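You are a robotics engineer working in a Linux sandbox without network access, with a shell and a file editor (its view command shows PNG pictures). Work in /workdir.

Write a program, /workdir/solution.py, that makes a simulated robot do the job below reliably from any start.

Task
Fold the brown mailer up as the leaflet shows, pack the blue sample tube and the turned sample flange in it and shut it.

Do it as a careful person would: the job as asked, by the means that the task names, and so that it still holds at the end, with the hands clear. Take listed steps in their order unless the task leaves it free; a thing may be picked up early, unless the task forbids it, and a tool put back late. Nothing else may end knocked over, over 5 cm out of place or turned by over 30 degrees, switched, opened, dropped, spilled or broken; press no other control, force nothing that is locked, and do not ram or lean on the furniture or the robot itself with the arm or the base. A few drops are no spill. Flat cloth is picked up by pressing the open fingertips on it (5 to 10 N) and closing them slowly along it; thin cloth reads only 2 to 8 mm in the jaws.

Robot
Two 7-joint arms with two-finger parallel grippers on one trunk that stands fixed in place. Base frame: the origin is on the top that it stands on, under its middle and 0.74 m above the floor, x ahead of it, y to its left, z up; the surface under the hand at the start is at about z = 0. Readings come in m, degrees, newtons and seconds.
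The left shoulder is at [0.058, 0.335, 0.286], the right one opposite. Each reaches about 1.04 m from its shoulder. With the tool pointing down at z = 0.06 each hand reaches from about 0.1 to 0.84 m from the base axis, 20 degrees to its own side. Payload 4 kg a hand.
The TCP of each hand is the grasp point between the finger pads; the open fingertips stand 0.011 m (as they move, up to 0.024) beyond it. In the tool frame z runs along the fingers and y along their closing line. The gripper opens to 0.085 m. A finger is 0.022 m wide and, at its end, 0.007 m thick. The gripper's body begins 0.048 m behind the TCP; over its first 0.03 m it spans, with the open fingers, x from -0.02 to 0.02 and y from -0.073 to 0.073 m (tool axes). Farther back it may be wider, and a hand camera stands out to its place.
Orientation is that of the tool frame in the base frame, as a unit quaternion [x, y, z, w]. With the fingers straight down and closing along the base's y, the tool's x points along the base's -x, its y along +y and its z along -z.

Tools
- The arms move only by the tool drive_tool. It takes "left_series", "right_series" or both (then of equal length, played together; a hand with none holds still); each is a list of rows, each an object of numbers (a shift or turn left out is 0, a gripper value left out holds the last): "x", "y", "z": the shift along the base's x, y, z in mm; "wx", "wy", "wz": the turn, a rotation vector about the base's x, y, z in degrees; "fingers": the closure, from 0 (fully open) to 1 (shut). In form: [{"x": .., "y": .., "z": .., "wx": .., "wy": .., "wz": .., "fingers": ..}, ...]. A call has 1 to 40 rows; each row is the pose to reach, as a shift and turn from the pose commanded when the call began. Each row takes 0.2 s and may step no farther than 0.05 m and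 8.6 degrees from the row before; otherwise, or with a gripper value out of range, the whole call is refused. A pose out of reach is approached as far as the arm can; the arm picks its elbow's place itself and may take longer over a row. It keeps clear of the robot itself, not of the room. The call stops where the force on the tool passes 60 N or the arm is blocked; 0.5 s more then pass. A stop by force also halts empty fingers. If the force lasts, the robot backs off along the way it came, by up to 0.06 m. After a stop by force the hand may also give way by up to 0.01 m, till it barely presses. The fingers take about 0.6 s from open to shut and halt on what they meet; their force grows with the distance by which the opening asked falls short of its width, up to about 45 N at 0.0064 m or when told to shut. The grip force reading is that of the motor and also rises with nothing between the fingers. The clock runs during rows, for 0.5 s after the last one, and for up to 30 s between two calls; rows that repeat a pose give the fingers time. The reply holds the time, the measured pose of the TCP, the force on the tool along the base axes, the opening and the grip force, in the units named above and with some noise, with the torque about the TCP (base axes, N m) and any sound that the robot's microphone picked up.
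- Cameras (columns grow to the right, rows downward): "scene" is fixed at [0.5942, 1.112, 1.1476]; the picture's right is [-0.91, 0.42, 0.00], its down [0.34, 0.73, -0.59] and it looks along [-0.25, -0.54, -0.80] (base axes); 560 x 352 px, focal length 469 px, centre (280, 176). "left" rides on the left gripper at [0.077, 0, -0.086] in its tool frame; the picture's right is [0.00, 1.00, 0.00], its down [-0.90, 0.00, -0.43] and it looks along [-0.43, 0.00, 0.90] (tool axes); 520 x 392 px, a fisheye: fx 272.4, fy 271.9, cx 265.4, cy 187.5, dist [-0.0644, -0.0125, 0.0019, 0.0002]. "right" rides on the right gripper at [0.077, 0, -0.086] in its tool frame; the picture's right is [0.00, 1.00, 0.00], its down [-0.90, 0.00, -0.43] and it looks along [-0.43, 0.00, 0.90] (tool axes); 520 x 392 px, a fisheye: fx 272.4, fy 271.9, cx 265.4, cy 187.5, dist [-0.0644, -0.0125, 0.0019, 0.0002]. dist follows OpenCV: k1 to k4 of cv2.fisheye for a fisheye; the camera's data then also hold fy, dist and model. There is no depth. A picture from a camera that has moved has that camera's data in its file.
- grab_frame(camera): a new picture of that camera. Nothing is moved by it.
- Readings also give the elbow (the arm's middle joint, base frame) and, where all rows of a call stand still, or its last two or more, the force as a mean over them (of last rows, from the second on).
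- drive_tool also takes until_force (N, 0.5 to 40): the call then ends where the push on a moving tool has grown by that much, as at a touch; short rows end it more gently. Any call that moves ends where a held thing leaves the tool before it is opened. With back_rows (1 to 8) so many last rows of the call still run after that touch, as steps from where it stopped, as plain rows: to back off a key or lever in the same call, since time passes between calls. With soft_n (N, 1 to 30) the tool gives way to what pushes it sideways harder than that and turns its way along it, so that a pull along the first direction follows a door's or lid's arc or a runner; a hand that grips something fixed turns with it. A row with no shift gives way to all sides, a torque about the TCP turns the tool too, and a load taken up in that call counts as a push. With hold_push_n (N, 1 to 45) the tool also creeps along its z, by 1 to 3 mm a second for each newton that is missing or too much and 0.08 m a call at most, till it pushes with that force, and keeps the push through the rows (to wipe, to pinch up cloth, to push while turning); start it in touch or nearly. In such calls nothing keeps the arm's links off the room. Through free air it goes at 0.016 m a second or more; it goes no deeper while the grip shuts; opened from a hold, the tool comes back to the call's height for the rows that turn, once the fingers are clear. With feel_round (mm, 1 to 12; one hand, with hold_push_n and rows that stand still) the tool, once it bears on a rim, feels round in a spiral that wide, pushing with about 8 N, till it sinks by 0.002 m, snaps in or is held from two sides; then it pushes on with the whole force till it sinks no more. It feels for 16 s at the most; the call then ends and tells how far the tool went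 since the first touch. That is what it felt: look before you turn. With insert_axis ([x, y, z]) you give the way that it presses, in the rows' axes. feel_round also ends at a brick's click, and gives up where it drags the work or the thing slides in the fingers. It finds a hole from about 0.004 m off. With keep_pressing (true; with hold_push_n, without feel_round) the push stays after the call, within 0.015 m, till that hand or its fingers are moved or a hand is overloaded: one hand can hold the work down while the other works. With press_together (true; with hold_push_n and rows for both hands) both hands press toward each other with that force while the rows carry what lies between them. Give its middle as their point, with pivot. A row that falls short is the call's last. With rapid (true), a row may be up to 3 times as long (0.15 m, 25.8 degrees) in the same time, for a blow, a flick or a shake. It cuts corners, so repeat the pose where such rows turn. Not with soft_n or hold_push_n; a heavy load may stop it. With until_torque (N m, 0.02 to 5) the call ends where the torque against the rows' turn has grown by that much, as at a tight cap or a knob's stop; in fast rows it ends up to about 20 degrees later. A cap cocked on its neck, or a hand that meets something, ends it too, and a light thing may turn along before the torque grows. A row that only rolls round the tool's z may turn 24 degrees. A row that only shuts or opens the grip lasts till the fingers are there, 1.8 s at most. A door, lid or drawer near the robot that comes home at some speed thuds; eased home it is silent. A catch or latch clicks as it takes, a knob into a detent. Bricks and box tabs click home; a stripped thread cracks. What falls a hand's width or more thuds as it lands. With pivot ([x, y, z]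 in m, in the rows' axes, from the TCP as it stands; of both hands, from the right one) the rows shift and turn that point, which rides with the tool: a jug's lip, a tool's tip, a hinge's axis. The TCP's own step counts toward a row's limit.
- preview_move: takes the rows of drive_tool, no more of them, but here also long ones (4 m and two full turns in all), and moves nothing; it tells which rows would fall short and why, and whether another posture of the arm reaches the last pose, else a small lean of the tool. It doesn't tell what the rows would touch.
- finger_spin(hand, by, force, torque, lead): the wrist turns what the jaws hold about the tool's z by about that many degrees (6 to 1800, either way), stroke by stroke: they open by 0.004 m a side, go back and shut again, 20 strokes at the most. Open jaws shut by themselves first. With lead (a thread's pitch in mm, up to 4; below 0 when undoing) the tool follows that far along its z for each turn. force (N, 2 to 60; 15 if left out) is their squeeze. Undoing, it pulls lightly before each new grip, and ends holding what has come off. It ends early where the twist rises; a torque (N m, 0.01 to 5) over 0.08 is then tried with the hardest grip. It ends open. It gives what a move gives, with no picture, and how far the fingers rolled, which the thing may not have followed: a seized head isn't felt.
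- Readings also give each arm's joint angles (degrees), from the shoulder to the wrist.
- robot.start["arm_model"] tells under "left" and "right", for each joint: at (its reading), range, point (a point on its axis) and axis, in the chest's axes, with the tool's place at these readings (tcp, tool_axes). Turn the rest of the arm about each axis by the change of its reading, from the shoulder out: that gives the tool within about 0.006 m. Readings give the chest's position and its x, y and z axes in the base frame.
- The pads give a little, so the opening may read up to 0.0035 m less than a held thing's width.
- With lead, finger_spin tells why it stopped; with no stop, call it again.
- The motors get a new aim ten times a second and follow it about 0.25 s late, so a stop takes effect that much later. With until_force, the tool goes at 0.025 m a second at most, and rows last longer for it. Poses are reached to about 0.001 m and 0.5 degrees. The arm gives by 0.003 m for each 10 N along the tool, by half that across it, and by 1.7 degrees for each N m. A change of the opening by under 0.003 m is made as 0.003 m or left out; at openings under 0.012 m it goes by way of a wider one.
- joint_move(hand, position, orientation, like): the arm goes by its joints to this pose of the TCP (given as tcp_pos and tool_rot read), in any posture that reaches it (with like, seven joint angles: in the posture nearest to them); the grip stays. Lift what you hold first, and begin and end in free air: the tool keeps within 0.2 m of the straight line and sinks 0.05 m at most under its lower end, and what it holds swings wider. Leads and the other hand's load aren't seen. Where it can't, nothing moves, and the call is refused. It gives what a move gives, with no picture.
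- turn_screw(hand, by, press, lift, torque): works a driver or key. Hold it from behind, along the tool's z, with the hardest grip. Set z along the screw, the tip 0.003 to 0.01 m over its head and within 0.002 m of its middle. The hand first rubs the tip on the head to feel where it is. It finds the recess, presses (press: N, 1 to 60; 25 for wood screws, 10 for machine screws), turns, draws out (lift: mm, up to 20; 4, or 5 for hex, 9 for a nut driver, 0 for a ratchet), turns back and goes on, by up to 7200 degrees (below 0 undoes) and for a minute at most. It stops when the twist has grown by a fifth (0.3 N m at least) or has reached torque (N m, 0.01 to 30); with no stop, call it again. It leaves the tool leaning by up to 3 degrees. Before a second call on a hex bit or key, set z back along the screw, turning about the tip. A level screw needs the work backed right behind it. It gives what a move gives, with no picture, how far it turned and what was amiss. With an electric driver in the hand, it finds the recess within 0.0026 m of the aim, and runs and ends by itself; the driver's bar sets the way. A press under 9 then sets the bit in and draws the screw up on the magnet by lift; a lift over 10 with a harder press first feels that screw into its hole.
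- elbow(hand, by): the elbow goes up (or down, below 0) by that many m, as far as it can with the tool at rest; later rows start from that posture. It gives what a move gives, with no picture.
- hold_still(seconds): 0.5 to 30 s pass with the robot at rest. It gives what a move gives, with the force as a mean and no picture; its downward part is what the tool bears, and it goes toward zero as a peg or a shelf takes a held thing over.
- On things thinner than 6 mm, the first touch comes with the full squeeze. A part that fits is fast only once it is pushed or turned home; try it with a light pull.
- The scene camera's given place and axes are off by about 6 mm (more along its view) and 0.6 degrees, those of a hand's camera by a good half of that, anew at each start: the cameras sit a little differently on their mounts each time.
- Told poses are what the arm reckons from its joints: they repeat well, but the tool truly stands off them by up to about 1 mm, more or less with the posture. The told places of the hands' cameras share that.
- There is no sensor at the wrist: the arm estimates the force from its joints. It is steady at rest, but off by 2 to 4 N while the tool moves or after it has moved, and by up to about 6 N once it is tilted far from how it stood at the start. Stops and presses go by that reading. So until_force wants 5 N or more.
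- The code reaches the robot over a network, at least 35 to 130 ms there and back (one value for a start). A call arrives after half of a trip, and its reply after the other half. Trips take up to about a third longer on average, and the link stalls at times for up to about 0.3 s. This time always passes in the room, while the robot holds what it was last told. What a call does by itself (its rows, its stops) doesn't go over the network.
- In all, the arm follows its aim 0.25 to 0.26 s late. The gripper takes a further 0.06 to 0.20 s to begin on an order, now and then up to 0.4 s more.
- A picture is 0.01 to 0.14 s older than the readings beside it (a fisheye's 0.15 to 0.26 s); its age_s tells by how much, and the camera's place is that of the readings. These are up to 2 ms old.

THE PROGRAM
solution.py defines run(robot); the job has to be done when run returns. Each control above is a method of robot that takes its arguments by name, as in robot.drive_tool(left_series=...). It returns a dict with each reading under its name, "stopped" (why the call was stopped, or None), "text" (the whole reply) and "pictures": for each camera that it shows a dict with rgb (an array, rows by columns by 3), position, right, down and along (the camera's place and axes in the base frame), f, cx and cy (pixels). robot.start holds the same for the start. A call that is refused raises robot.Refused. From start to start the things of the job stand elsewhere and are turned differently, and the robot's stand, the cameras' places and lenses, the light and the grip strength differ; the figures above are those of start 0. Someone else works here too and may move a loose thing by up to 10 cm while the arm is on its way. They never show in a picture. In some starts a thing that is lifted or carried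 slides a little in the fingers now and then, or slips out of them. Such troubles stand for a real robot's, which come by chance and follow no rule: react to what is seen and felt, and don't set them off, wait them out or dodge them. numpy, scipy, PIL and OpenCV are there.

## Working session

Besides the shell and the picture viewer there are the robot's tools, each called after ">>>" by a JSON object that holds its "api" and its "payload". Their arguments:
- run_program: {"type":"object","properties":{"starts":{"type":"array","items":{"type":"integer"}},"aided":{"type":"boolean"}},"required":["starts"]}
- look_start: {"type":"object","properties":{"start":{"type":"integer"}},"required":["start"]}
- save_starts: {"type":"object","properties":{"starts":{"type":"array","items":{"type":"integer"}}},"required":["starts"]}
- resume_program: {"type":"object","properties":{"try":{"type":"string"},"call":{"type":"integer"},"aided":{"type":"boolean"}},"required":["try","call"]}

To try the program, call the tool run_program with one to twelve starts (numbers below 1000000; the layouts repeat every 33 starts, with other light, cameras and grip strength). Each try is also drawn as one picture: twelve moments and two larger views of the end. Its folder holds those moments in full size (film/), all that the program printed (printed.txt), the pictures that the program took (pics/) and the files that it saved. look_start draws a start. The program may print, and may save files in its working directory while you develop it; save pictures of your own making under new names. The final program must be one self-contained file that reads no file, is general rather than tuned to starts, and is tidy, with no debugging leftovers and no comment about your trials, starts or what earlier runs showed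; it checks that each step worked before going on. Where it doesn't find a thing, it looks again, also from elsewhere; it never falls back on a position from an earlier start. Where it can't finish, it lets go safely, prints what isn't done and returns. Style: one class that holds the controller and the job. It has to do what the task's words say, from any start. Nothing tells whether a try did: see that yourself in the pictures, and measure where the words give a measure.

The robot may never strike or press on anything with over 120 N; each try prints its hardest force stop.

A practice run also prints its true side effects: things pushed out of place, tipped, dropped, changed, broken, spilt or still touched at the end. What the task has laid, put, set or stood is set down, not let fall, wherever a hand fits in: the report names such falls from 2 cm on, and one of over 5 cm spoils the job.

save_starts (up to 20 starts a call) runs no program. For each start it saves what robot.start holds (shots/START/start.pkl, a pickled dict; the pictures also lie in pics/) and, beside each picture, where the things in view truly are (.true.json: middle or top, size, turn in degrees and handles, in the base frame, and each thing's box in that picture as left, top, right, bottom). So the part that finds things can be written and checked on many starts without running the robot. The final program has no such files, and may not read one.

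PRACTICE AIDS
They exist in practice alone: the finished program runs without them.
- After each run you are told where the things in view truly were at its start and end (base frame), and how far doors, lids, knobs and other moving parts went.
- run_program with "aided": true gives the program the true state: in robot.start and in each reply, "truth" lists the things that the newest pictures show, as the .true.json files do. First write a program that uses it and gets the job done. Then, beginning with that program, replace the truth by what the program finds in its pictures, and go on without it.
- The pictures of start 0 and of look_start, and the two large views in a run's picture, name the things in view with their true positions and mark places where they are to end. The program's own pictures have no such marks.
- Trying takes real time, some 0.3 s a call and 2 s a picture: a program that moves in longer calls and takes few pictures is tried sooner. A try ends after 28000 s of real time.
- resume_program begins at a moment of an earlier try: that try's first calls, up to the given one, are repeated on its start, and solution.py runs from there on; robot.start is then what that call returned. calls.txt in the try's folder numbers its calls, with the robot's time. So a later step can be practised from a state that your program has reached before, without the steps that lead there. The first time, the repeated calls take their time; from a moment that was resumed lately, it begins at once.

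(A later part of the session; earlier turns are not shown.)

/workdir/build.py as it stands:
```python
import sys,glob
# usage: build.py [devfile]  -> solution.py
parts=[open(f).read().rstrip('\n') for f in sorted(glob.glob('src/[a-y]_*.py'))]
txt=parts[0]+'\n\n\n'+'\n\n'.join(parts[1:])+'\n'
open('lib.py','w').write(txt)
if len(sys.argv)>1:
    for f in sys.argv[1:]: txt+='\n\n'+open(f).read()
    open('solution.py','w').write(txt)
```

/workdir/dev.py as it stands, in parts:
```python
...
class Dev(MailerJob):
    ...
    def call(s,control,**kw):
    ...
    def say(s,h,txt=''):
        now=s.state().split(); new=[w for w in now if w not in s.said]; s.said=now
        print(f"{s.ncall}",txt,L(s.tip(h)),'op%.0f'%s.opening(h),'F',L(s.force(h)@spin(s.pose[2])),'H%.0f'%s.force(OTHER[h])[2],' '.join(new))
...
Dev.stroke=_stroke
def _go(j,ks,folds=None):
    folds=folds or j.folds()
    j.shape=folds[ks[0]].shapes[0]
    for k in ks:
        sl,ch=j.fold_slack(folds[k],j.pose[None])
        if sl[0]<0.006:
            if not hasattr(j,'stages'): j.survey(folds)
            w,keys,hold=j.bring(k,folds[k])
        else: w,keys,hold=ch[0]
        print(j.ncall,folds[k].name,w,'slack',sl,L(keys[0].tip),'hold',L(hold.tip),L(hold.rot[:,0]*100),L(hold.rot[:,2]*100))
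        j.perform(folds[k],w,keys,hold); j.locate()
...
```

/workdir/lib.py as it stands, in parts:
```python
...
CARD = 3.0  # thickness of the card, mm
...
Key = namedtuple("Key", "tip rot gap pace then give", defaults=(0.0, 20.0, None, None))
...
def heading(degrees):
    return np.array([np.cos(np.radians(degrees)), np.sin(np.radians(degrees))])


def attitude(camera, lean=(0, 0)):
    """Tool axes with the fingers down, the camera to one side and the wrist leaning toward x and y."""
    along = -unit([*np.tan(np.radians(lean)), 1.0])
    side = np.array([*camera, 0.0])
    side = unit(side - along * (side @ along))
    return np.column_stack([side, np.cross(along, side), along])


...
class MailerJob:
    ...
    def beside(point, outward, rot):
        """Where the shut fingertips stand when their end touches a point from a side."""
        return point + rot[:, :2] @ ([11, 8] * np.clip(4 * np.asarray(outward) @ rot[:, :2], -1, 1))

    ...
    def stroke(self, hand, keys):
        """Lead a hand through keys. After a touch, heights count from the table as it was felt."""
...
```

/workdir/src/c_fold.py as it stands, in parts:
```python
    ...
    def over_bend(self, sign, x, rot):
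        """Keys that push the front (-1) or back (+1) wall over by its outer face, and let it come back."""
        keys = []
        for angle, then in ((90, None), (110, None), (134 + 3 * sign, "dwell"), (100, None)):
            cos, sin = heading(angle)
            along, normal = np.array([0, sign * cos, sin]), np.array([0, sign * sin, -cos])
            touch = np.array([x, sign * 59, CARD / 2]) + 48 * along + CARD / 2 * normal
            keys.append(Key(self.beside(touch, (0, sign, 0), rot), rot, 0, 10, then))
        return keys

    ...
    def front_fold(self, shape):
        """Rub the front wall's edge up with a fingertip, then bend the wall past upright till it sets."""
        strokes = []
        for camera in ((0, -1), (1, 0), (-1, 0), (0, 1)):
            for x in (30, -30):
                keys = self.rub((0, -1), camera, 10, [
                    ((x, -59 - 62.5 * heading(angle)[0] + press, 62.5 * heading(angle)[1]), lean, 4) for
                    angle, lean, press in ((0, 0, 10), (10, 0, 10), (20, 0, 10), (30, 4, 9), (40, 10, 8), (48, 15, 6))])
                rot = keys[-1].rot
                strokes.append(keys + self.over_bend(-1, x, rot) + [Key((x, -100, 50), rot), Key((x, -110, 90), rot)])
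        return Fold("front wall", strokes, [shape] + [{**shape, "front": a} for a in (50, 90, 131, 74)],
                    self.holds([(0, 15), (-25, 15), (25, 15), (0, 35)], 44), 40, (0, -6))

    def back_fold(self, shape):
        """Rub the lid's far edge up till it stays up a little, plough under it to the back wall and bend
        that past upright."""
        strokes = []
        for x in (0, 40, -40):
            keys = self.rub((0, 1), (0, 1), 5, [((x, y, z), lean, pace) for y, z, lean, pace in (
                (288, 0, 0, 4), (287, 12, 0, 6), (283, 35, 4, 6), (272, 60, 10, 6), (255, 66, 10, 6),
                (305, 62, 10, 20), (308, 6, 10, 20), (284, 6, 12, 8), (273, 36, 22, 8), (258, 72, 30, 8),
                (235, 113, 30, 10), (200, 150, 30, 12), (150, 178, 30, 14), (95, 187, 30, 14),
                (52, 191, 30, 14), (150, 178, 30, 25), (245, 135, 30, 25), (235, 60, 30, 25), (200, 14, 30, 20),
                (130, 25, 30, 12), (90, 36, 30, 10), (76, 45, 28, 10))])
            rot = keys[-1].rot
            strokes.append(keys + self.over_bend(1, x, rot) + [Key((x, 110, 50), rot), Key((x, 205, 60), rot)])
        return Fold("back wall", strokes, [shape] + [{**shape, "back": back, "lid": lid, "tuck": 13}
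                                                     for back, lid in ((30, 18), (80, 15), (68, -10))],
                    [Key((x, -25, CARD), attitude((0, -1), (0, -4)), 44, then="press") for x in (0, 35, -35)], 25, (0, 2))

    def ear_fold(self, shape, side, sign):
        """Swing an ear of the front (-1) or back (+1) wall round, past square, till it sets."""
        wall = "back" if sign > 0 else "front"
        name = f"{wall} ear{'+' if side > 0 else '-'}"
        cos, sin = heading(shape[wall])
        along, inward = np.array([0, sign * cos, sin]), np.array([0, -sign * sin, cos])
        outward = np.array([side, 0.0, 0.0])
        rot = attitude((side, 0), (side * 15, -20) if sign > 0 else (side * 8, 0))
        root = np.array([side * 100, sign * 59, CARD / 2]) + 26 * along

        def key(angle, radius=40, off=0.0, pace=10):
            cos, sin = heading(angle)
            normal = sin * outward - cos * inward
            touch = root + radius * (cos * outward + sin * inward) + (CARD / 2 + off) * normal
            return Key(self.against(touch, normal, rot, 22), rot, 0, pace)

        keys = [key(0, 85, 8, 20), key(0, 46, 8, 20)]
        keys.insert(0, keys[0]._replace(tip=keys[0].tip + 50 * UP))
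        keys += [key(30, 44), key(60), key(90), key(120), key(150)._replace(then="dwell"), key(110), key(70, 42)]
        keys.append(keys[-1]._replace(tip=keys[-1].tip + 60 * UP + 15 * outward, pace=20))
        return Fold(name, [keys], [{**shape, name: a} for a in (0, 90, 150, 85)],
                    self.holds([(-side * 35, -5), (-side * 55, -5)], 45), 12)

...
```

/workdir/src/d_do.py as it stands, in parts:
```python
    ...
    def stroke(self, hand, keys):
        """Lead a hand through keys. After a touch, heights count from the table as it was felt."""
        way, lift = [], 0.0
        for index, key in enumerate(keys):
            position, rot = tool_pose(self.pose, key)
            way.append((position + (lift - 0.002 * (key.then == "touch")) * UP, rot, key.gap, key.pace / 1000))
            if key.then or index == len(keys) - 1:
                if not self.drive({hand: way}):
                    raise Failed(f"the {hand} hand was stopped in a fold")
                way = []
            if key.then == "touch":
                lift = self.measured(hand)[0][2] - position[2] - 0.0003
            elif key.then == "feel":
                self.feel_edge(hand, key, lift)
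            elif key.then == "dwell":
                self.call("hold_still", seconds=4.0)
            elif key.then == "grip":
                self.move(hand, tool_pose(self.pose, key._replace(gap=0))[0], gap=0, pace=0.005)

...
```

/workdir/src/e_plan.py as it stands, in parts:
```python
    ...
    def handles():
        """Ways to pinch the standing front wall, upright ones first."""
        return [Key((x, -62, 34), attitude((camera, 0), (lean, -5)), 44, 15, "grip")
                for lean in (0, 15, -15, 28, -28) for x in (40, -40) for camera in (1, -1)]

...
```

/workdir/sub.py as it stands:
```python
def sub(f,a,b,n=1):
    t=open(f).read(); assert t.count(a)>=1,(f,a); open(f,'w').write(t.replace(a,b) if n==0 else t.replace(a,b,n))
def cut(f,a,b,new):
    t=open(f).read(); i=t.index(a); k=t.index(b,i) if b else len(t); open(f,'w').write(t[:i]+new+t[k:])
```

>>> {"api": "resume_program", "payload": {"try": "026_start20", "call": 226, "aided": true}}

```text
start 20: the program ran to its end; ended at 569 s after 40 calls; force stops 0; side effects: mailer left inner is still touched; picture: runs/028_start20/film.png
truly, at the start (base frame, m): brown mailer middle [0.242, -0.069, 0.002], turned -166.0 degrees; blue sample tube middle [0.227, 0.211, 0.01], turned -104.0 degrees; brown mailer inside top [0.243, -0.073, 0.003], turned -166.0 degrees; turned sample flange middle [0.01, -0.205, 0.009], turned 124.0 degrees; brown mailer left front ear middle [0.342, 0.048, 0.002], turned to -0.0 degrees (shut 90.0, open 0.0); leaflet middle [0.579, -0.062, 0.133], turned -87.0 degrees; brown mailer left inner wall middle [0.439, -0.019, 0.002], turned to 0.0 degrees (shut 90.0, open 0.0); brown mailer left wall top middle [0.406, -0.027, 0.002], turned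 to 0.0 degrees (shut 90.0, open 0.0); brown mailer left outer wall middle [0.372, -0.036, 0.002], turned to -0.0 degrees (shut 90.0, open 0.0); brown mailer left lid wing middle [0.398, -0.215, 0.002], turned to 0.0 degrees (shut 90.0, open 0.0); brown mailer lid middle [0.286, -0.243, 0.002], turned to -0.0 degrees (shut 90.0, open 0.0); brown mailer tuck flap middle [0.307, -0.326, 0.002], turned to -0.0 degrees (shut 90.0, open 0.0); brown mailer front wall middle [0.219, 0.018, 0.002], turned to 0.0 degrees (shut 90.0, open 0.0); brown mailer left back ear middle [0.386, -0.125, 0.002], turned to 0.0 degrees (shut 90.0, open 0.0); brown mailer back wall middle [0.264, -0.157, 0.002], turned to -0.0 degrees (shut 90.0, open 0.0); brown mailer right lid wing middle [0.174, -0.272, 0.002], turned to 0.0 degrees (shut 90.0, open 0.0)
truly, at the end (base frame, m): brown mailer middle [0.351, -0.334, 0.002], turned 99.0 degrees; blue sample tube middle [0.227, 0.211, 0.01], turned -104.0 degrees; brown mailer inside top [0.347, -0.335, 0.003], turned 99.0 degrees; turned sample flange middle [0.051, -0.65, 0.009], turned 79.0 degrees; brown mailer left inner wall middle [0.366, -0.423, 0.076], turned to 81.6 degrees (shut 90.0, open 0.0); brown mailer left wall top middle [0.37, -0.452, 0.066], turned to 10.3 degrees (shut 90.0, open 0.0); brown mailer left outer wall middle [0.369, -0.444, 0.032], turned to 74.9 degrees (shut 90.0, open 0.0); brown mailer left front ear middle [0.413, -0.428, 0.039], turned to 83.0 degrees (shut 90.0, open 0.0); brown mailer left back ear middle [0.317, -0.445, 0.041], turned to 81.2 degrees (shut 90.0, open 0.0); brown mailer right front ear middle [0.38, -0.225, 0.039], turned to 82.7 degrees (shut 90.0, open 0.0); brown mailer right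 back ear middle [0.284, -0.238, 0.04], turned to 78.0 degrees (shut 90.0, open 0.0); brown mailer front wall middle [0.421, -0.323, 0.031], turned to 68.3 degrees (shut 90.0, open 0.0); brown mailer left lid wing middle [0.243, -0.468, 0.1], turned to 0.1 degrees (shut 90.0, open 0.0); brown mailer back wall middle [0.278, -0.346, 0.029], turned to 60.6 degrees (shut 90.0, open 0.0); brown mailer right outer wall middle [0.33, -0.201, 0.002], turned to 0.4 degrees (shut 90.0, open 0.0); brown mailer right lid wing middle [0.207, -0.24, 0.1], turned to 0.1 degrees (shut 90.0, open 0.0)
truly, parts that move: brown mailer left front ear turns from 90 (shut) to 0 (open) degrees: -0 at the start, -0 to 109.5 on the way, 83 at the end; brown mailer left inner wall turns from 90 (shut) to 0 (open) degrees: 0 at the start, 0 to 108 on the way, 81.6 at the end; brown mailer left wall top turns from 90 (shut) to 0 (open) degrees: 0 at the start, 0 to 21 on the way, 10.3 at the end; brown mailer left outer wall turns from 90 (shut) to 0 (open) degrees: -0 at the start, -0 to 97.4 on the way, 74.9 at the end; brown mailer left lid wing turns from 90 (shut) to 0 (open) degrees: 0 at the start, 0 to 0.1 on the way, 0.1 at the end; brown mailer lid turns from 90 (shut) to 0 (open) degrees: -0 at the start, -11.3 to -0 on the way, -11.3 at the end; brown mailer tuck flap turns from 90 (shut) to 0 (open) degrees: -0 at the start, -0 to -0 on the way, -0 at the end; brown mailer front wall turns from 90 (shut) to 0 (open) degrees: 0 at the start, 0 to 68.5 on the way, 68.3 at the end
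0 side wall- right slack [0.019] -258,-2,30 hold 45,-5,3 97,0,-26 -26,0,-97
11 k1[-258,-2,-2] -258,-3,0 op0 F 1,1,7 H16 [0.350 -0.320 0.002 100.0 t0] f=68 b=58 lid=-11 fe-=83 fe+=83 be-=77 be+=78 o-=0 t-=-0 i-=0 o+=0 t+=-0 i+=-0
12 k2[-238,-2,0] -240,-2,-1 op0 F -6,1,2 H16 
13 k3[-238,-2,0] -243,-2,0 op0 F -9,1,0 H16 
14 k4[-237,-2,12] -241,-2,12 op0 F -9,0,1 H16 t-=6 i-=6
15 k5[-232,-2,29] -235,-2,29 op0 F -8,0,1 H16 o-=1 t-=13 i-=13
16 k6[-221,-2,44] -223,-2,45 op0 F -6,1,2 H16 o-=-0 t-=18 i-=28
17 k7[-207,-2,52] -210,-3,55 op0 F -6,2,5 H16 t-=17 i-=44
18 k8[-253,-2,48] -253,-3,48 op0 F 0,1,1 H16 o-=0 t-=4 i-=17
19 k9[-256,-2,2] -256,-2,2 op0 F -2,-1,0 H16 
20 k10[-234,-2,3] -235,-2,3 op0 F -5,1,0 H16 o-=-0 t-=8 i-=25
21 k11[-222,-2,21] -223,-3,21 op0 F -3,0,0 H16 o-=6 t-=10 i-=28
22 k12[-210,-2,44] -211,-2,44 op0 F -3,0,-1 H16 o-=13 t-=12 i-=31
23 k13[-190,-2,70] -190,-3,69 op0 F -3,0,-1 H16 o-=27 t-=13 i-=34
24 k14[-169,-2,86] -169,-3,86 op0 F -4,0,-1 H16 o-=41 i-=33
25 k15[-144,-2,99] -144,-3,99 op0 F -3,0,0 H16 o-=55 i-=32
26 k16[-116,-2,104] -117,-2,104 op0 F -3,0,1 H16 be-=78 o-=70
27 k17[-88,-2,101] -88,-2,101 op0 F -2,1,1 H16 fe-=88 be-=88 o-=87 t-=12 i-=31
28 k18[-70,-2,85] -70,-3,86 op0 F -3,-1,2 H16 fe-=102 be-=99 o-=94 t-=18 i-=44
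29 k19[-62,-2,68] -63,-2,68 op0 F -3,1,3 H16 -0.321 fe-=110 be-=104 o-=97 t-=21 i-=67
30 k20[-98,-2,68] -98,-2,68 op77 F 0,1,3 H16 b=57 fe-=88 be-=87 o-=86 t-=16 i-=82
31 k21[-97,-2,50] -95,-3,55 op82 F 3,2,12 H16 b=58 fe-=89 be-=89 o-=89 t-=6 i-=101
32 k22[-83,-2,46] -84,-2,52 op50 F -3,4,19 H16 b=59 fe-=90 be-=90 o-=90 t-=10 i-=102
33 k23[-88,-2,36] -86,-3,48 op48 F 6,3,29 H16 b=60 fe-=89 be-=89 o-=89 t-=13 i-=106
34 k24[-95,-2,30] -87,-3,44 op46 F 15,3,33 H15 [0.351 -0.322 b=61 fe-=90 be-=90 o-=90 t-=14 i-=108 o+=1
35 k25[-100,-2,28] -90,-3,43 op45 F 19,3,34 H14 -0.324 t-=16
   !! 564.1 stopped in row 1 (right hand): the held thing left the tool; the commanded pose is now the measured one
37 k26[-100,-2,28] -95,-5,42 op44 F 8,3,39 H2 [0.353 -0.329 b=62
37 k27[-100,-2,28] -95,-5,42 op44 F 8,3,39 H2 
   !! 566.2 stopped in row 3 (right hand): the held thing left the tool; the commanded pose is now the measured one
39 k28[-100,-2,85] -101,-2,85 op40 F -1,0,0 H0 [0.351 -0.334 99.0 b=61 fe-=83 be-=81 o-=75 t-=10 i-=82 o+=0 t+=0
39 k29[-100,-2,85] -101,-2,85 op40 F -1,0,0 H0 
40 locate: off [  1. -17.] -1.0 [0.351 -0.334 0.002 99.0 t0] f=68 b=61 lid=-11 fe-=83 fe+=83 be-=81 be+=78 o-=75 t-=10 i-=82 o+=0 t+=0 i+=-0
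```

```bash
cd /workdir && cat > x.py <<'E'
def run(robot):
    j=Dev(robot); j.setup(); j.trace=True
    h='right'; rot=attitude((0,-1),(0,-15))
    def key(angle,r=48,then=None):
        cos,sin=heading(angle); along,normal=np.array([0,-cos,sin]),np.array([0,-sin,-cos])
        return Key(j.beside(np.array([-30,-59,1.5])+r*along+1.5*normal,(0,-1,0),rot),rot,0,10,then)
    for a in (140,150,160,170):
        j.stroke(h,[key(a-10),key(a)]); j.say(h,f'{a}'); j.call('hold_still',seconds=5); j.say(h,'dw')
        j.stroke(h,[key(110),key(80),key(60)]); j.say(h,'rel'); j.stroke(h,[key(90),key(110)])
E
python build.py dev.py x.py; sed -n 46,52p runs/022_start20/calls.txt
```

```text
46 156.9 s drive_tool
47 157.9 s drive_tool
48 158.9 s drive_tool
49 163.4 s hold_still
50 164.6 s drive_tool
51 165.6 s drive_tool
52 166.9 s drive_tool
```

>>> {"api": "resume_program", "payload": {"try": "022_start20", "call": 49, "aided": true}}

```text
start 20: the program ran to its end; ended at 208 s after 16 calls; force stops 0; side effects: mailer is still touched; mailer front is still touched; picture: runs/029_start20/film.png
truly, at the start (base frame, m): brown mailer middle [0.242, -0.069, 0.002], turned -166.0 degrees; blue sample tube middle [0.227, 0.211, 0.01], turned -104.0 degrees; brown mailer inside top [0.243, -0.073, 0.003], turned -166.0 degrees; turned sample flange middle [0.01, -0.205, 0.009], turned 124.0 degrees; brown mailer left front ear middle [0.342, 0.048, 0.002], turned to -0.0 degrees (shut 90.0, open 0.0); leaflet middle [0.579, -0.062, 0.133], turned -87.0 degrees; brown mailer left inner wall middle [0.439, -0.019, 0.002], turned to 0.0 degrees (shut 90.0, open 0.0); brown mailer left wall top middle [0.406, -0.027, 0.002], turned to 0.0 degrees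 (shut 90.0, open 0.0); brown mailer left outer wall middle [0.372, -0.036, 0.002], turned to -0.0 degrees (shut 90.0, open 0.0); brown mailer left lid wing middle [0.398, -0.215, 0.002], turned to 0.0 degrees (shut 90.0, open 0.0); brown mailer lid middle [0.286, -0.243, 0.002], turned to -0.0 degrees (shut 90.0, open 0.0); brown mailer tuck flap middle [0.307, -0.326, 0.002], turned to -0.0 degrees (shut 90.0, open 0.0); brown mailer front wall middle [0.219, 0.018, 0.002], turned to 0.0 degrees (shut 90.0, open 0.0); brown mailer left back ear middle [0.386, -0.125, 0.002], turned to 0.0 degrees (shut 90.0, open 0.0); brown mailer back wall middle [0.264, -0.157, 0.002], turned to -0.0 degrees (shut 90.0, open 0.0); brown mailer right lid wing middle [0.174, -0.272, 0.002], turned to 0.0 degrees (shut 90.0, open 0.0)
truly, at the end (base frame, m): brown mailer middle [0.242, -0.045, 0.002], turned 146.0 degrees; blue sample tube middle [0.227, 0.211, 0.01], turned -104.0 degrees; brown mailer inside top [0.24, -0.049, 0.003], turned 146.0 degrees; turned sample flange middle [0.051, -0.65, 0.009], turned 79.0 degrees; brown mailer front wall middle [0.269, -0.006, 0.031], turned to 111.9 degrees (shut 90.0, open 0.0); brown mailer back wall middle [0.192, -0.121, 0.002], turned to 0.0 degrees (shut 90.0, open 0.0); brown mailer left front ear middle [0.378, -0.066, 0.034], turned to -26.0 degrees (shut 90.0, open 0.0); brown mailer right outer wall middle [0.13, 0.03, 0.002], turned to 0.0 degrees (shut 90.0, open 0.0); brown mailer left outer wall middle [0.355, -0.121, 0.002], turned to 0.0 degrees (shut 90.0, open 0.0); brown mailer right back ear middle [0.088, -0.049, 0.002], turned to 0.0 degrees (shut 90.0, open 0.0); brown mailer right front ear middle [0.172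, 0.072, 0.034], turned to -26.0 degrees (shut 90.0, open 0.0); brown mailer left back ear middle [0.298, -0.19, 0.002], turned to 0.0 degrees (shut 90.0, open 0.0); brown mailer lid middle [0.142, -0.194, 0.002], turned to -0.0 degrees (shut 90.0, open 0.0); brown mailer left wall top middle [0.384, -0.14, 0.002], turned to -0.1 degrees (shut 90.0, open 0.0); brown mailer right wall top middle [0.101, 0.049, 0.002], turned to -0.0 degrees (shut 90.0, open 0.0); brown mailer left inner wall middle [0.412, -0.159, 0.002], turned to 0.0 degrees (shut 90.0, open 0.0)
truly, parts that move: brown mailer left front ear turns from 90 (shut) to 0 (open) degrees: -0 at the start, -49.3 to -0 on the way, -26 at the end; brown mailer left inner wall turns from 90 (shut) to 0 (open) degrees: 0 at the start, 0 to 0 on the way, 0 at the end; brown mailer left wall top turns from 90 (shut) to 0 (open) degrees: 0 at the start, -0.1 to 0 on the way, -0.1 at the end; brown mailer left outer wall turns from 90 (shut) to 0 (open) degrees: -0 at the start, -0 to 0.2 on the way, 0 at the end; brown mailer left lid wing turns from 90 (shut) to 0 (open) degrees: 0 at the start, 0 to 0.1 on the way, 0.1 at the end; brown mailer lid turns from 90 (shut) to 0 (open) degrees: -0 at the start, -0 to -0 on the way, -0 at the end; brown mailer tuck flap turns from 90 (shut) to 0 (open) degrees: -0 at the start, -0 to -0 on the way, -0 at the end; brown mailer front wall turns from 90 (shut) to 0 (open) degrees: 0 at the start, 0 to 152.2 on the way, 111.9 at the end
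1 140 -30,-36,32 op0 F 1,-6,3 H30 [0.242 -0.045 0.002 146.0 t0] f=137 fe-=-4 fe+=-4 o-=0 i-=0 o+=0 t+=-0
2 dw -30,-36,32 op0 F 1,-7,3 H30 fe-=-5 fe+=-5
3 rel -30,-93,39 op0 F 0,0,-1 H31 f=81
5 150 -30,-33,29 op0 F 0,-9,8 H31 f=141 fe-=-11 fe+=-11
6 dw -30,-32,27 op0 F -1,-7,6 H31 f=144 fe-=-21 fe+=-21
7 rel -30,-94,39 op0 F 0,1,0 H31 f=85 fe-=-8 fe+=-8
9 160 -30,-32,24 op0 F 0,-9,18 H31 f=147 fe-=-25 fe+=-25
10 dw -30,-30,21 op0 F 0,-7,10 H30 f=152 fe-=-47 fe+=-47
11 rel -30,-93,39 op0 F 1,1,1 H31 f=90 fe-=-23 fe+=-23
13 170 -30,-31,20 op0 F 2,-9,25 H30 f=152 fe-=-47 fe+=-47
14 dw -30,-31,20 op0 F 1,-10,25 H30 fe-=-49 fe+=-49
15 rel -30,-94,39 op0 F 0,1,0 H31 f=91 fe-=-26 fe+=-26
```

```bash
cd /workdir && python - <<'E'
from sub import *
sub('src/c_fold.py','''((90, None), (110, None), (134 + 3 * sign, "dwell"), (100, None))''','''((90, None), (115, None), (135, None), (156, "dwell"), (110, None))''')
sub('src/c_fold.py','(50, 90, 131, 74)','(50, 90, 120, 145, 86)')
sub('src/c_fold.py','(68, -10))','(82, -16))')
sub('src/c_fold.py','''[Key((x, -25, CARD), attitude((0, -1), (0, -4)), 44''','''[Key((x, -28, CARD), attitude((0, -1), (0, -15)), 44''')
sub('src/c_fold.py','[Key((x, 110, 50), rot), Key((x, 205, 60), rot)]','[Key((x, 110, 50), rot), Key((x, 170, 60), rot)]')
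sub('src/c_fold.py','keys = [key(0, 85, 8, 20), key(0, 46, 8, 20)]','keys = [key(-10, 85, 6, 20), key(-10, 46, 8, 20)]')
sub('src/c_fold.py','key(150)._replace(then="dwell"), key(110), key(70, 42)]','key(142)._replace(then="dwell"), key(105), key(62, 42)]')
sub('src/c_fold.py','(0, 90, 150, 85)','(0, 90, 140, 80)')
sub('src/e_plan.py','Key((x, -62, 34), attitude((camera, 0), (lean, -5))','Key((x, -60, 34), attitude((camera, 0), (lean, -2))')
sub('src/d_do.py','seconds=4.0','seconds=4.5')
sub('dev.py',"def _go(j,ks,folds=None):","def _go(j,ks,trace=(),folds=None):")
sub('dev.py',"        sl,ch=j.fold","        j.trace=k in trace; sl,ch=j.fold")
sub('dev.py',"if sl[0]<0.006:","if sl[0]<0.012:")
E
cat > x.py <<'E'
def run(robot):
    j=Dev(robot); j.setup(); j.items['flange']=np.array([0.051,-0.65,0]); j.items['tube']=np.array([0.227,0.211,np.radians(-104)])
    j.go([0,1,2,3,4,5,7],trace=(1,7))
E
python build.py dev.py x.py
```

```text
(no output)
```

>>> {"api": "resume_program", "payload": {"try": "019_start20", "call": 30, "aided": true}}

```text
start 20: the program ran to its end; ended at 492 s after 178 calls; force stops 0; side effects: mailer left inner is still touched; picture: runs/030_start20/film.png
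truly, at the start (base frame, m): brown mailer middle [0.242, -0.069, 0.002], turned -166.0 degrees; blue sample tube middle [0.227, 0.211, 0.01], turned -104.0 degrees; brown mailer inside top [0.243, -0.073, 0.003], turned -166.0 degrees; turned sample flange middle [0.01, -0.205, 0.009], turned 124.0 degrees; brown mailer left front ear middle [0.342, 0.048, 0.002], turned to -0.0 degrees (shut 90.0, open 0.0); leaflet middle [0.579, -0.062, 0.133], turned -87.0 degrees; brown mailer left inner wall middle [0.439, -0.019, 0.002], turned to 0.0 degrees (shut 90.0, open 0.0); brown mailer left wall top middle [0.406, -0.027, 0.002], turned to 0.0 degrees (shut 90.0, open 0.0); brown mailer left outer wall middle [0.372, -0.036, 0.002], turned to -0.0 degrees (shut 90.0, open 0.0); brown mailer left lid wing middle [0.398, -0.215, 0.002], turned to 0.0 degrees (shut 90.0, open 0.0); brown mailer lid middle [0.286, -0.243, 0.002], turned to -0.0 degrees (shut 90.0, open 0.0); brown mailer tuck flap middle [0.307, -0.326, 0.002], turned to -0.0 degrees (shut 90.0, open 0.0); brown mailer front wall middle [0.219, 0.018, 0.002], turned to 0.0 degrees (shut 90.0, open 0.0); brown mailer left back ear middle [0.386, -0.125, 0.002], turned to 0.0 degrees (shut 90.0, open 0.0); brown mailer back wall middle [0.264, -0.157, 0.002], turned to -0.0 degrees (shut 90.0, open 0.0); brown mailer right lid wing middle [0.174, -0.272, 0.002], turned to 0.0 degrees (shut 90.0, open 0.0)
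truly, at the end (base frame, m): brown mailer middle [0.385, -0.321, 0.002], turned 89.0 degrees; blue sample tube middle [0.227, 0.211, 0.01], turned -104.0 degrees; brown mailer inside top [0.381, -0.321, 0.003], turned 89.0 degrees; turned sample flange middle [0.051, -0.65, 0.009], turned 79.0 degrees; brown mailer left inner wall middle [0.384, -0.452, 0.07], turned to 85.3 degrees (shut 90.0, open 0.0); brown mailer left front ear middle [0.42, -0.426, 0.034], turned to 80.2 degrees (shut 90.0, open 0.0); brown mailer left back ear middle [0.335, -0.428, 0.04], turned to 75.2 degrees (shut 90.0, open 0.0); brown mailer left outer wall middle [0.384, -0.448, 0.023], turned to 42.4 degrees (shut 90.0, open 0.0); brown mailer right front ear middle [0.422, -0.217, 0.034], turned to 78.8 degrees (shut 90.0, open 0.0); brown mailer right back ear middle [0.336, -0.213, 0.039], turned to 71.3 degrees (shut 90.0, open 0.0); brown mailer front wall middle [0.447, -0.322, 0.033], turned to 84.2 degrees (shut 90.0, open 0.0); brown mailer back wall middle [0.312, -0.321, 0.03], turned to 64.6 degrees (shut 90.0, open 0.0); brown mailer left lid wing middle [0.253, -0.436, 0.096], turned to 0.1 degrees (shut 90.0, open 0.0); brown mailer right outer wall middle [0.386, -0.186, 0.002], turned to 0.1 degrees (shut 90.0, open 0.0); brown mailer right lid wing middle [0.255, -0.205, 0.096], turned to 0.1 degrees (shut 90.0, open 0.0); brown mailer lid middle [0.255, -0.32, 0.096], turned to -24.1 degrees (shut 90.0, open 0.0)
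truly, parts that move: brown mailer left front ear turns from 90 (shut) to 0 (open) degrees: -0 at the start, -29.7 to 152.6 on the way, 80.2 at the end; brown mailer left inner wall turns from 90 (shut) to 0 (open) degrees: 0 at the start, 0 to 106.2 on the way, 85.3 at the end; brown mailer left wall top turns from 90 (shut) to 0 (open) degrees: 0 at the start, 0 to 0 on the way, 0 at the end; brown mailer left outer wall turns from 90 (shut) to 0 (open) degrees: -0 at the start, -0.1 to 92.7 on the way, 42.4 at the end; brown mailer left lid wing turns from 90 (shut) to 0 (open) degrees: 0 at the start, 0 to 0.2 on the way, 0.1 at the end; brown mailer lid turns from 90 (shut) to 0 (open) degrees: -0 at the start, -49.6 to 17.2 on the way, -24.1 at the end; brown mailer tuck flap turns from 90 (shut) to 0 (open) degrees: -0 at the start, -0 to 26.8 on the way, 10.9 at the end; brown mailer front wall turns from 90 (shut) to 0 (open) degrees: 0 at the start, 0 to 147.6 on the way, 84.2 at the end
5,3 0,-97,26 0,-26,-97
142 locate: off [1. 8.] -2.0 [0.385 -0.321 0.002 90.0 t0] f=80 b=77 lid=-24 tuck=11 fe-=78 fe+=79 be-=73 be+=71
142 locate: off [0. 0.] 0.0 [0.385 -0.321 0.002 90.0 t0] f=80 b=77 lid=-24 tuck=11 fe-=78 fe+=79 be-=73 be+=71 o-=0 i-=0 o+=0 t+=0 i+=0
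142 side wall- right slack [0.01] -258,-2,30 hold 62,-5,3 100,0,0 0,0,-100
150 k1[-258,-2,-2] -258,-3,0 op0 F 0,1,6 H18 [0.385 -0.321 90.0 f=80 b=77 lid=-24 fe-=78 fe+=79 be-=73 be+=71 t+=0
151 k2[-238,-2,-1] -240,-3,0 op0 F -7,1,2 H18 
152 k3[-238,-2,-1] -243,-3,0 op0 F -11,2,2 H19 
153 k4[-237,-2,11] -241,-3,12 op0 F -9,0,0 H18 o-=-0 i-=6
154 k5[-232,-2,29] -235,-3,30 op0 F -9,0,2 H19 i-=14
155 k6[-221,-2,44] -223,-3,46 op0 F -6,2,2 H18 i-=31
156 k7[-207,-2,52] -210,-3,55 op0 F -6,-2,4 H18 i-=48
157 k8[-253,-2,48] -253,-3,48 op0 F 0,0,1 H18 o-=0 i-=20
158 k9[-256,-2,2] -256,-3,1 op0 F -2,1,2 H18 
159 k10[-234,-2,3] -235,-3,3 op0 F -5,1,2 H18 o-=-0 i-=28
160 k11[-222,-2,20] -222,-3,21 op0 F -2,0,0 H19 o-=6 i-=32
161 k12[-210,-2,43] -210,-2,44 op0 F -2,-1,-2 H18 o-=12 i-=35
162 k13[-190,-2,69] -190,-3,69 op0 F -4,-1,-1 H19 o-=25 i-=39
163 k14[-169,-2,85] -169,-3,85 op0 F -3,0,-1 H18 o-=39
164 k15[-144,-2,99] -144,-3,98 op0 F -3,-1,0 H18 -0.322 b=75 fe-=80 be-=76 o-=54 i-=38
165 k16[-116,-2,104] -116,-3,104 op0 F -3,-1,1 H19 f=79 b=72 fe-=84 be-=82 o-=70 i-=36
166 k17[-88,-2,101] -87,-3,101 op0 F -3,0,1 H18 fe-=89 be-=88 o-=86
167 k18[-70,-2,85] -70,-4,86 op0 F -4,-1,2 H18 fe-=103 be-=98 o-=93 i-=48
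168 k19[-62,-2,67] -62,-3,68 op0 F -2,-1,4 H18 fe-=100 be-=96 o-=92 i-=74
169 k20[-98,-2,67] -98,-3,68 op77 F 0,1,4 H18 fe-=78 be-=73 o-=36 i-=88
170 k21[-97,-2,49] -99,-3,53 op79 F -6,2,9 H18 b=73 be-=67 o-=26 i-=106
171 k22[-83,-2,45] -89,-3,61 op52 F -12,6,33 H17 f=80 b=71 fe-=115 be-=118 o-=48 i-=105
172 k23[-88,-2,35] -99,-4,53 op49 F -18,7,37 H17 f=86 b=70 fe-=153 be-=135 o-=59 i-=102
173 k24[-95,-2,29] -94,-4,35 op51 F 0,-1,7 H18 f=84 b=67 fe-=85 be-=125 o-=64 i-=100
174 k25[-100,-2,27] -100,-4,33 op52 F -1,-1,6 H18 b=65 fe-=84 be-=116 o-=59 i-=101
   !! 488.4 stopped in row 1 (right hand): the held thing left the tool; the commanded pose is now the measured one
176 k26[-100,-2,27] -100,-4,30 op53 F -2,-2,6 H2 be-=115
176 k27[-100,-2,27] -100,-4,30 op53 F -2,-2,6 H2 
177 k28[-100,-2,84] -101,-3,84 op41 F 0,1,1 H2 -0.321 89.0 fe-=80 be-=75 o-=44 i-=85
178 locate: off [ 0. -3.] -1.0 [0.385 -0.321 0.002 89.0 t0] f=84 b=65 lid=-24 tuck=11 fe-=80 fe+=79 be-=75 be+=71 o-=42 i-=85 o+=0 t+=0 i+=0
```

```bash
cd /workdir && grep -v "^ *!!" runs/030_start20/printed.txt | head -62 | cut -c1-150 | awk 'NR<4 || NR>24'
```

```text
0 front wall right slack [0.014] -30,-142,30 hold 25,15,3 0,97,-26 0,-26,-97
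17 locate: off [ 1. -0.] -2.0 [0.242 -0.046 0.002 145.0 t0] f=85 fe-=-13 fe+=-13
17 locate: off [0. 0.] 0.0 [0.242 -0.046 0.002 145.0 t0] f=85 fe-=-13 fe+=-13 o-=0 i-=0 o+=0 t+=-0 i+=0
56 k19[-40,245,54] -41,245,53 op0 F -2,2,0 H21 
57 k20[-40,210,8] -41,210,7 op0 F -2,2,0 H21 b=34
58 k21[-40,140,19] -41,140,19 op0 F -1,2,0 H22 b=53 lid=7 tuck=15
59 k22[-40,100,30] -40,99,29 op0 F -2,2,-1 H22 -0.351 b=67 lid=9
60 k23[-40,86,39] -41,86,39 op0 F -2,2,-1 H22 b=73
61 k24[-40,70,44] -41,73,42 op0 F -1,6,1 H22 b=86 lid=5
62 k25[-40,50,40] -41,53,40 op0 F -2,7,2 H21 b=110 lid=4 tuck=14
63 k26[-40,36,31] -41,41,34 op0 F 0,13,10 H22 [0.383 b=127 lid=-19
64 k27[-40,25,17] -41,31,25 op0 F 2,15,23 H21 -0.350 b=142 lid=-43 be-=-12 be+=-12
66 k28[-40,54,41] -41,54,41 op0 F 0,1,1 H22 b=108 lid=-24 tuck=11 be-=-10 be+=-10
67 k29[-40,110,49] -41,110,49 op0 F -1,0,1 H22 -0.351 b=86 lid=-23
68 k30[-40,170,59] -41,171,59 op0 F -1,1,2 H21 b=78
71 locate: off [2. 0.] 1.0 [0.382 -0.350 0.002 151.0 t0] f=85 b=78 lid=-23 tuck=11 fe-=-13 fe+=-13 be-=-10 be+=-10 o-=0 i-=0 o+=0 t+=-0 i+=0
71 front ear+ left slack [0.028] 180,-94,75 hold -35,-5,3 0,-97,26 0,-26,-97
89 locate: off [ 0. -1.] 1.0 [0.382 -0.351 0.002 152.0 t0] f=78 b=77 lid=-23 tuck=11 fe-=-13 fe+=79 be-=-10 be+=-10
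89 locate: off [0. 0.] 0.0 [0.382 -0.351 0.002 152.0 t0] f=78 b=77 lid=-23 tuck=11 fe-=-13 fe+=79 be-=-10 be+=-10
89 t315 lead [array([ 0.38 , -0.32 ,  1.571])]
98 locate: off [1. 0.] 0.0 [0.381 -0.320 0.002 90.0 t0] f=85 b=74 lid=-23 tuck=11 fe-=-13 fe+=79 be-=-10 be+=-10
98 front ear- right slack [0.004] -180,-94,75 hold 35,-5,3 0,-97,26 0,-26,-97
113 locate: off [0. 0.] 0.0 [0.381 -0.320 0.002 90.0 t0] f=80 b=74 lid=-23 tuck=11 fe-=78 fe+=79 be-=-10 be+=-10
113 back ear+ left slack [0.022] 179,102,72 hold -35,-5,3 0,-97,-26 0,26,-97
129 locate: off [ 3. -9.] 2.0 [0.384 -0.329 0.002 92.0 t0] f=80 b=76 lid=-23 tuck=11 fe-=78 fe+=79 be-=-10 be+=72
129 back ear- right slack [0.026] -179,102,72 hold 35,-5,3 0,-97,26 0,-26,-97
142 locate: off [1. 8.] -2.0 [0.385 -0.321 0.002 90.0 t0] f=80 b=77 lid=-24 tuck=11 fe-=78 fe+=79 be-=73 be+=71
142 locate: off [0. 0.] 0.0 [0.385 -0.321 0.002 90.0 t0] f=80 b=77 lid=-24 tuck=11 fe-=78 fe+=79 be-=73 be+=71 o-=0 i-=0 o+=0 t+=0 i+=0
142 side wall- right slack [0.01] -258,-2,30 hold 62,-5,3 100,0,0 0,0,-100
150 k1[-258,-2,-2] -258,-3,0 op0 F 0,1,6 H18 [0.385 -0.321 90.0 f=80 b=77 lid=-24 fe-=78 fe+=79 be-=73 be+=71 t+=0
151 k2[-238,-2,-1] -240,-3,0 op0 F -7,1,2 H18 
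152 k3[-238,-2,-1] -243,-3,0 op0 F -11,2,2 H19 
153 k4[-237,-2,11] -241,-3,12 op0 F -9,0,0 H18 o-=-0 i-=6
154 k5[-232,-2,29] -235,-3,30 op0 F -9,0,2 H19 i-=14
155 k6[-221,-2,44] -223,-3,46 op0 F -6,2,2 H18 i-=31
156 k7[-207,-2,52] -210,-3,55 op0 F -6,-2,4 H18 i-=48
157 k8[-253,-2,48] -253,-3,48 op0 F 0,0,1 H18 o-=0 i-=20
158 k9[-256,-2,2] -256,-3,1 op0 F -2,1,2 H18 
159 k10[-234,-2,3] -235,-3,3 op0 F -5,1,2 H18 o-=-0 i-=28
160 k11[-222,-2,20] -222,-3,21 op0 F -2,0,0 H19 o-=6 i-=32
161 k12[-210,-2,43] -210,-2,44 op0 F -2,-1,-2 H18 o-=12 i-=35
```

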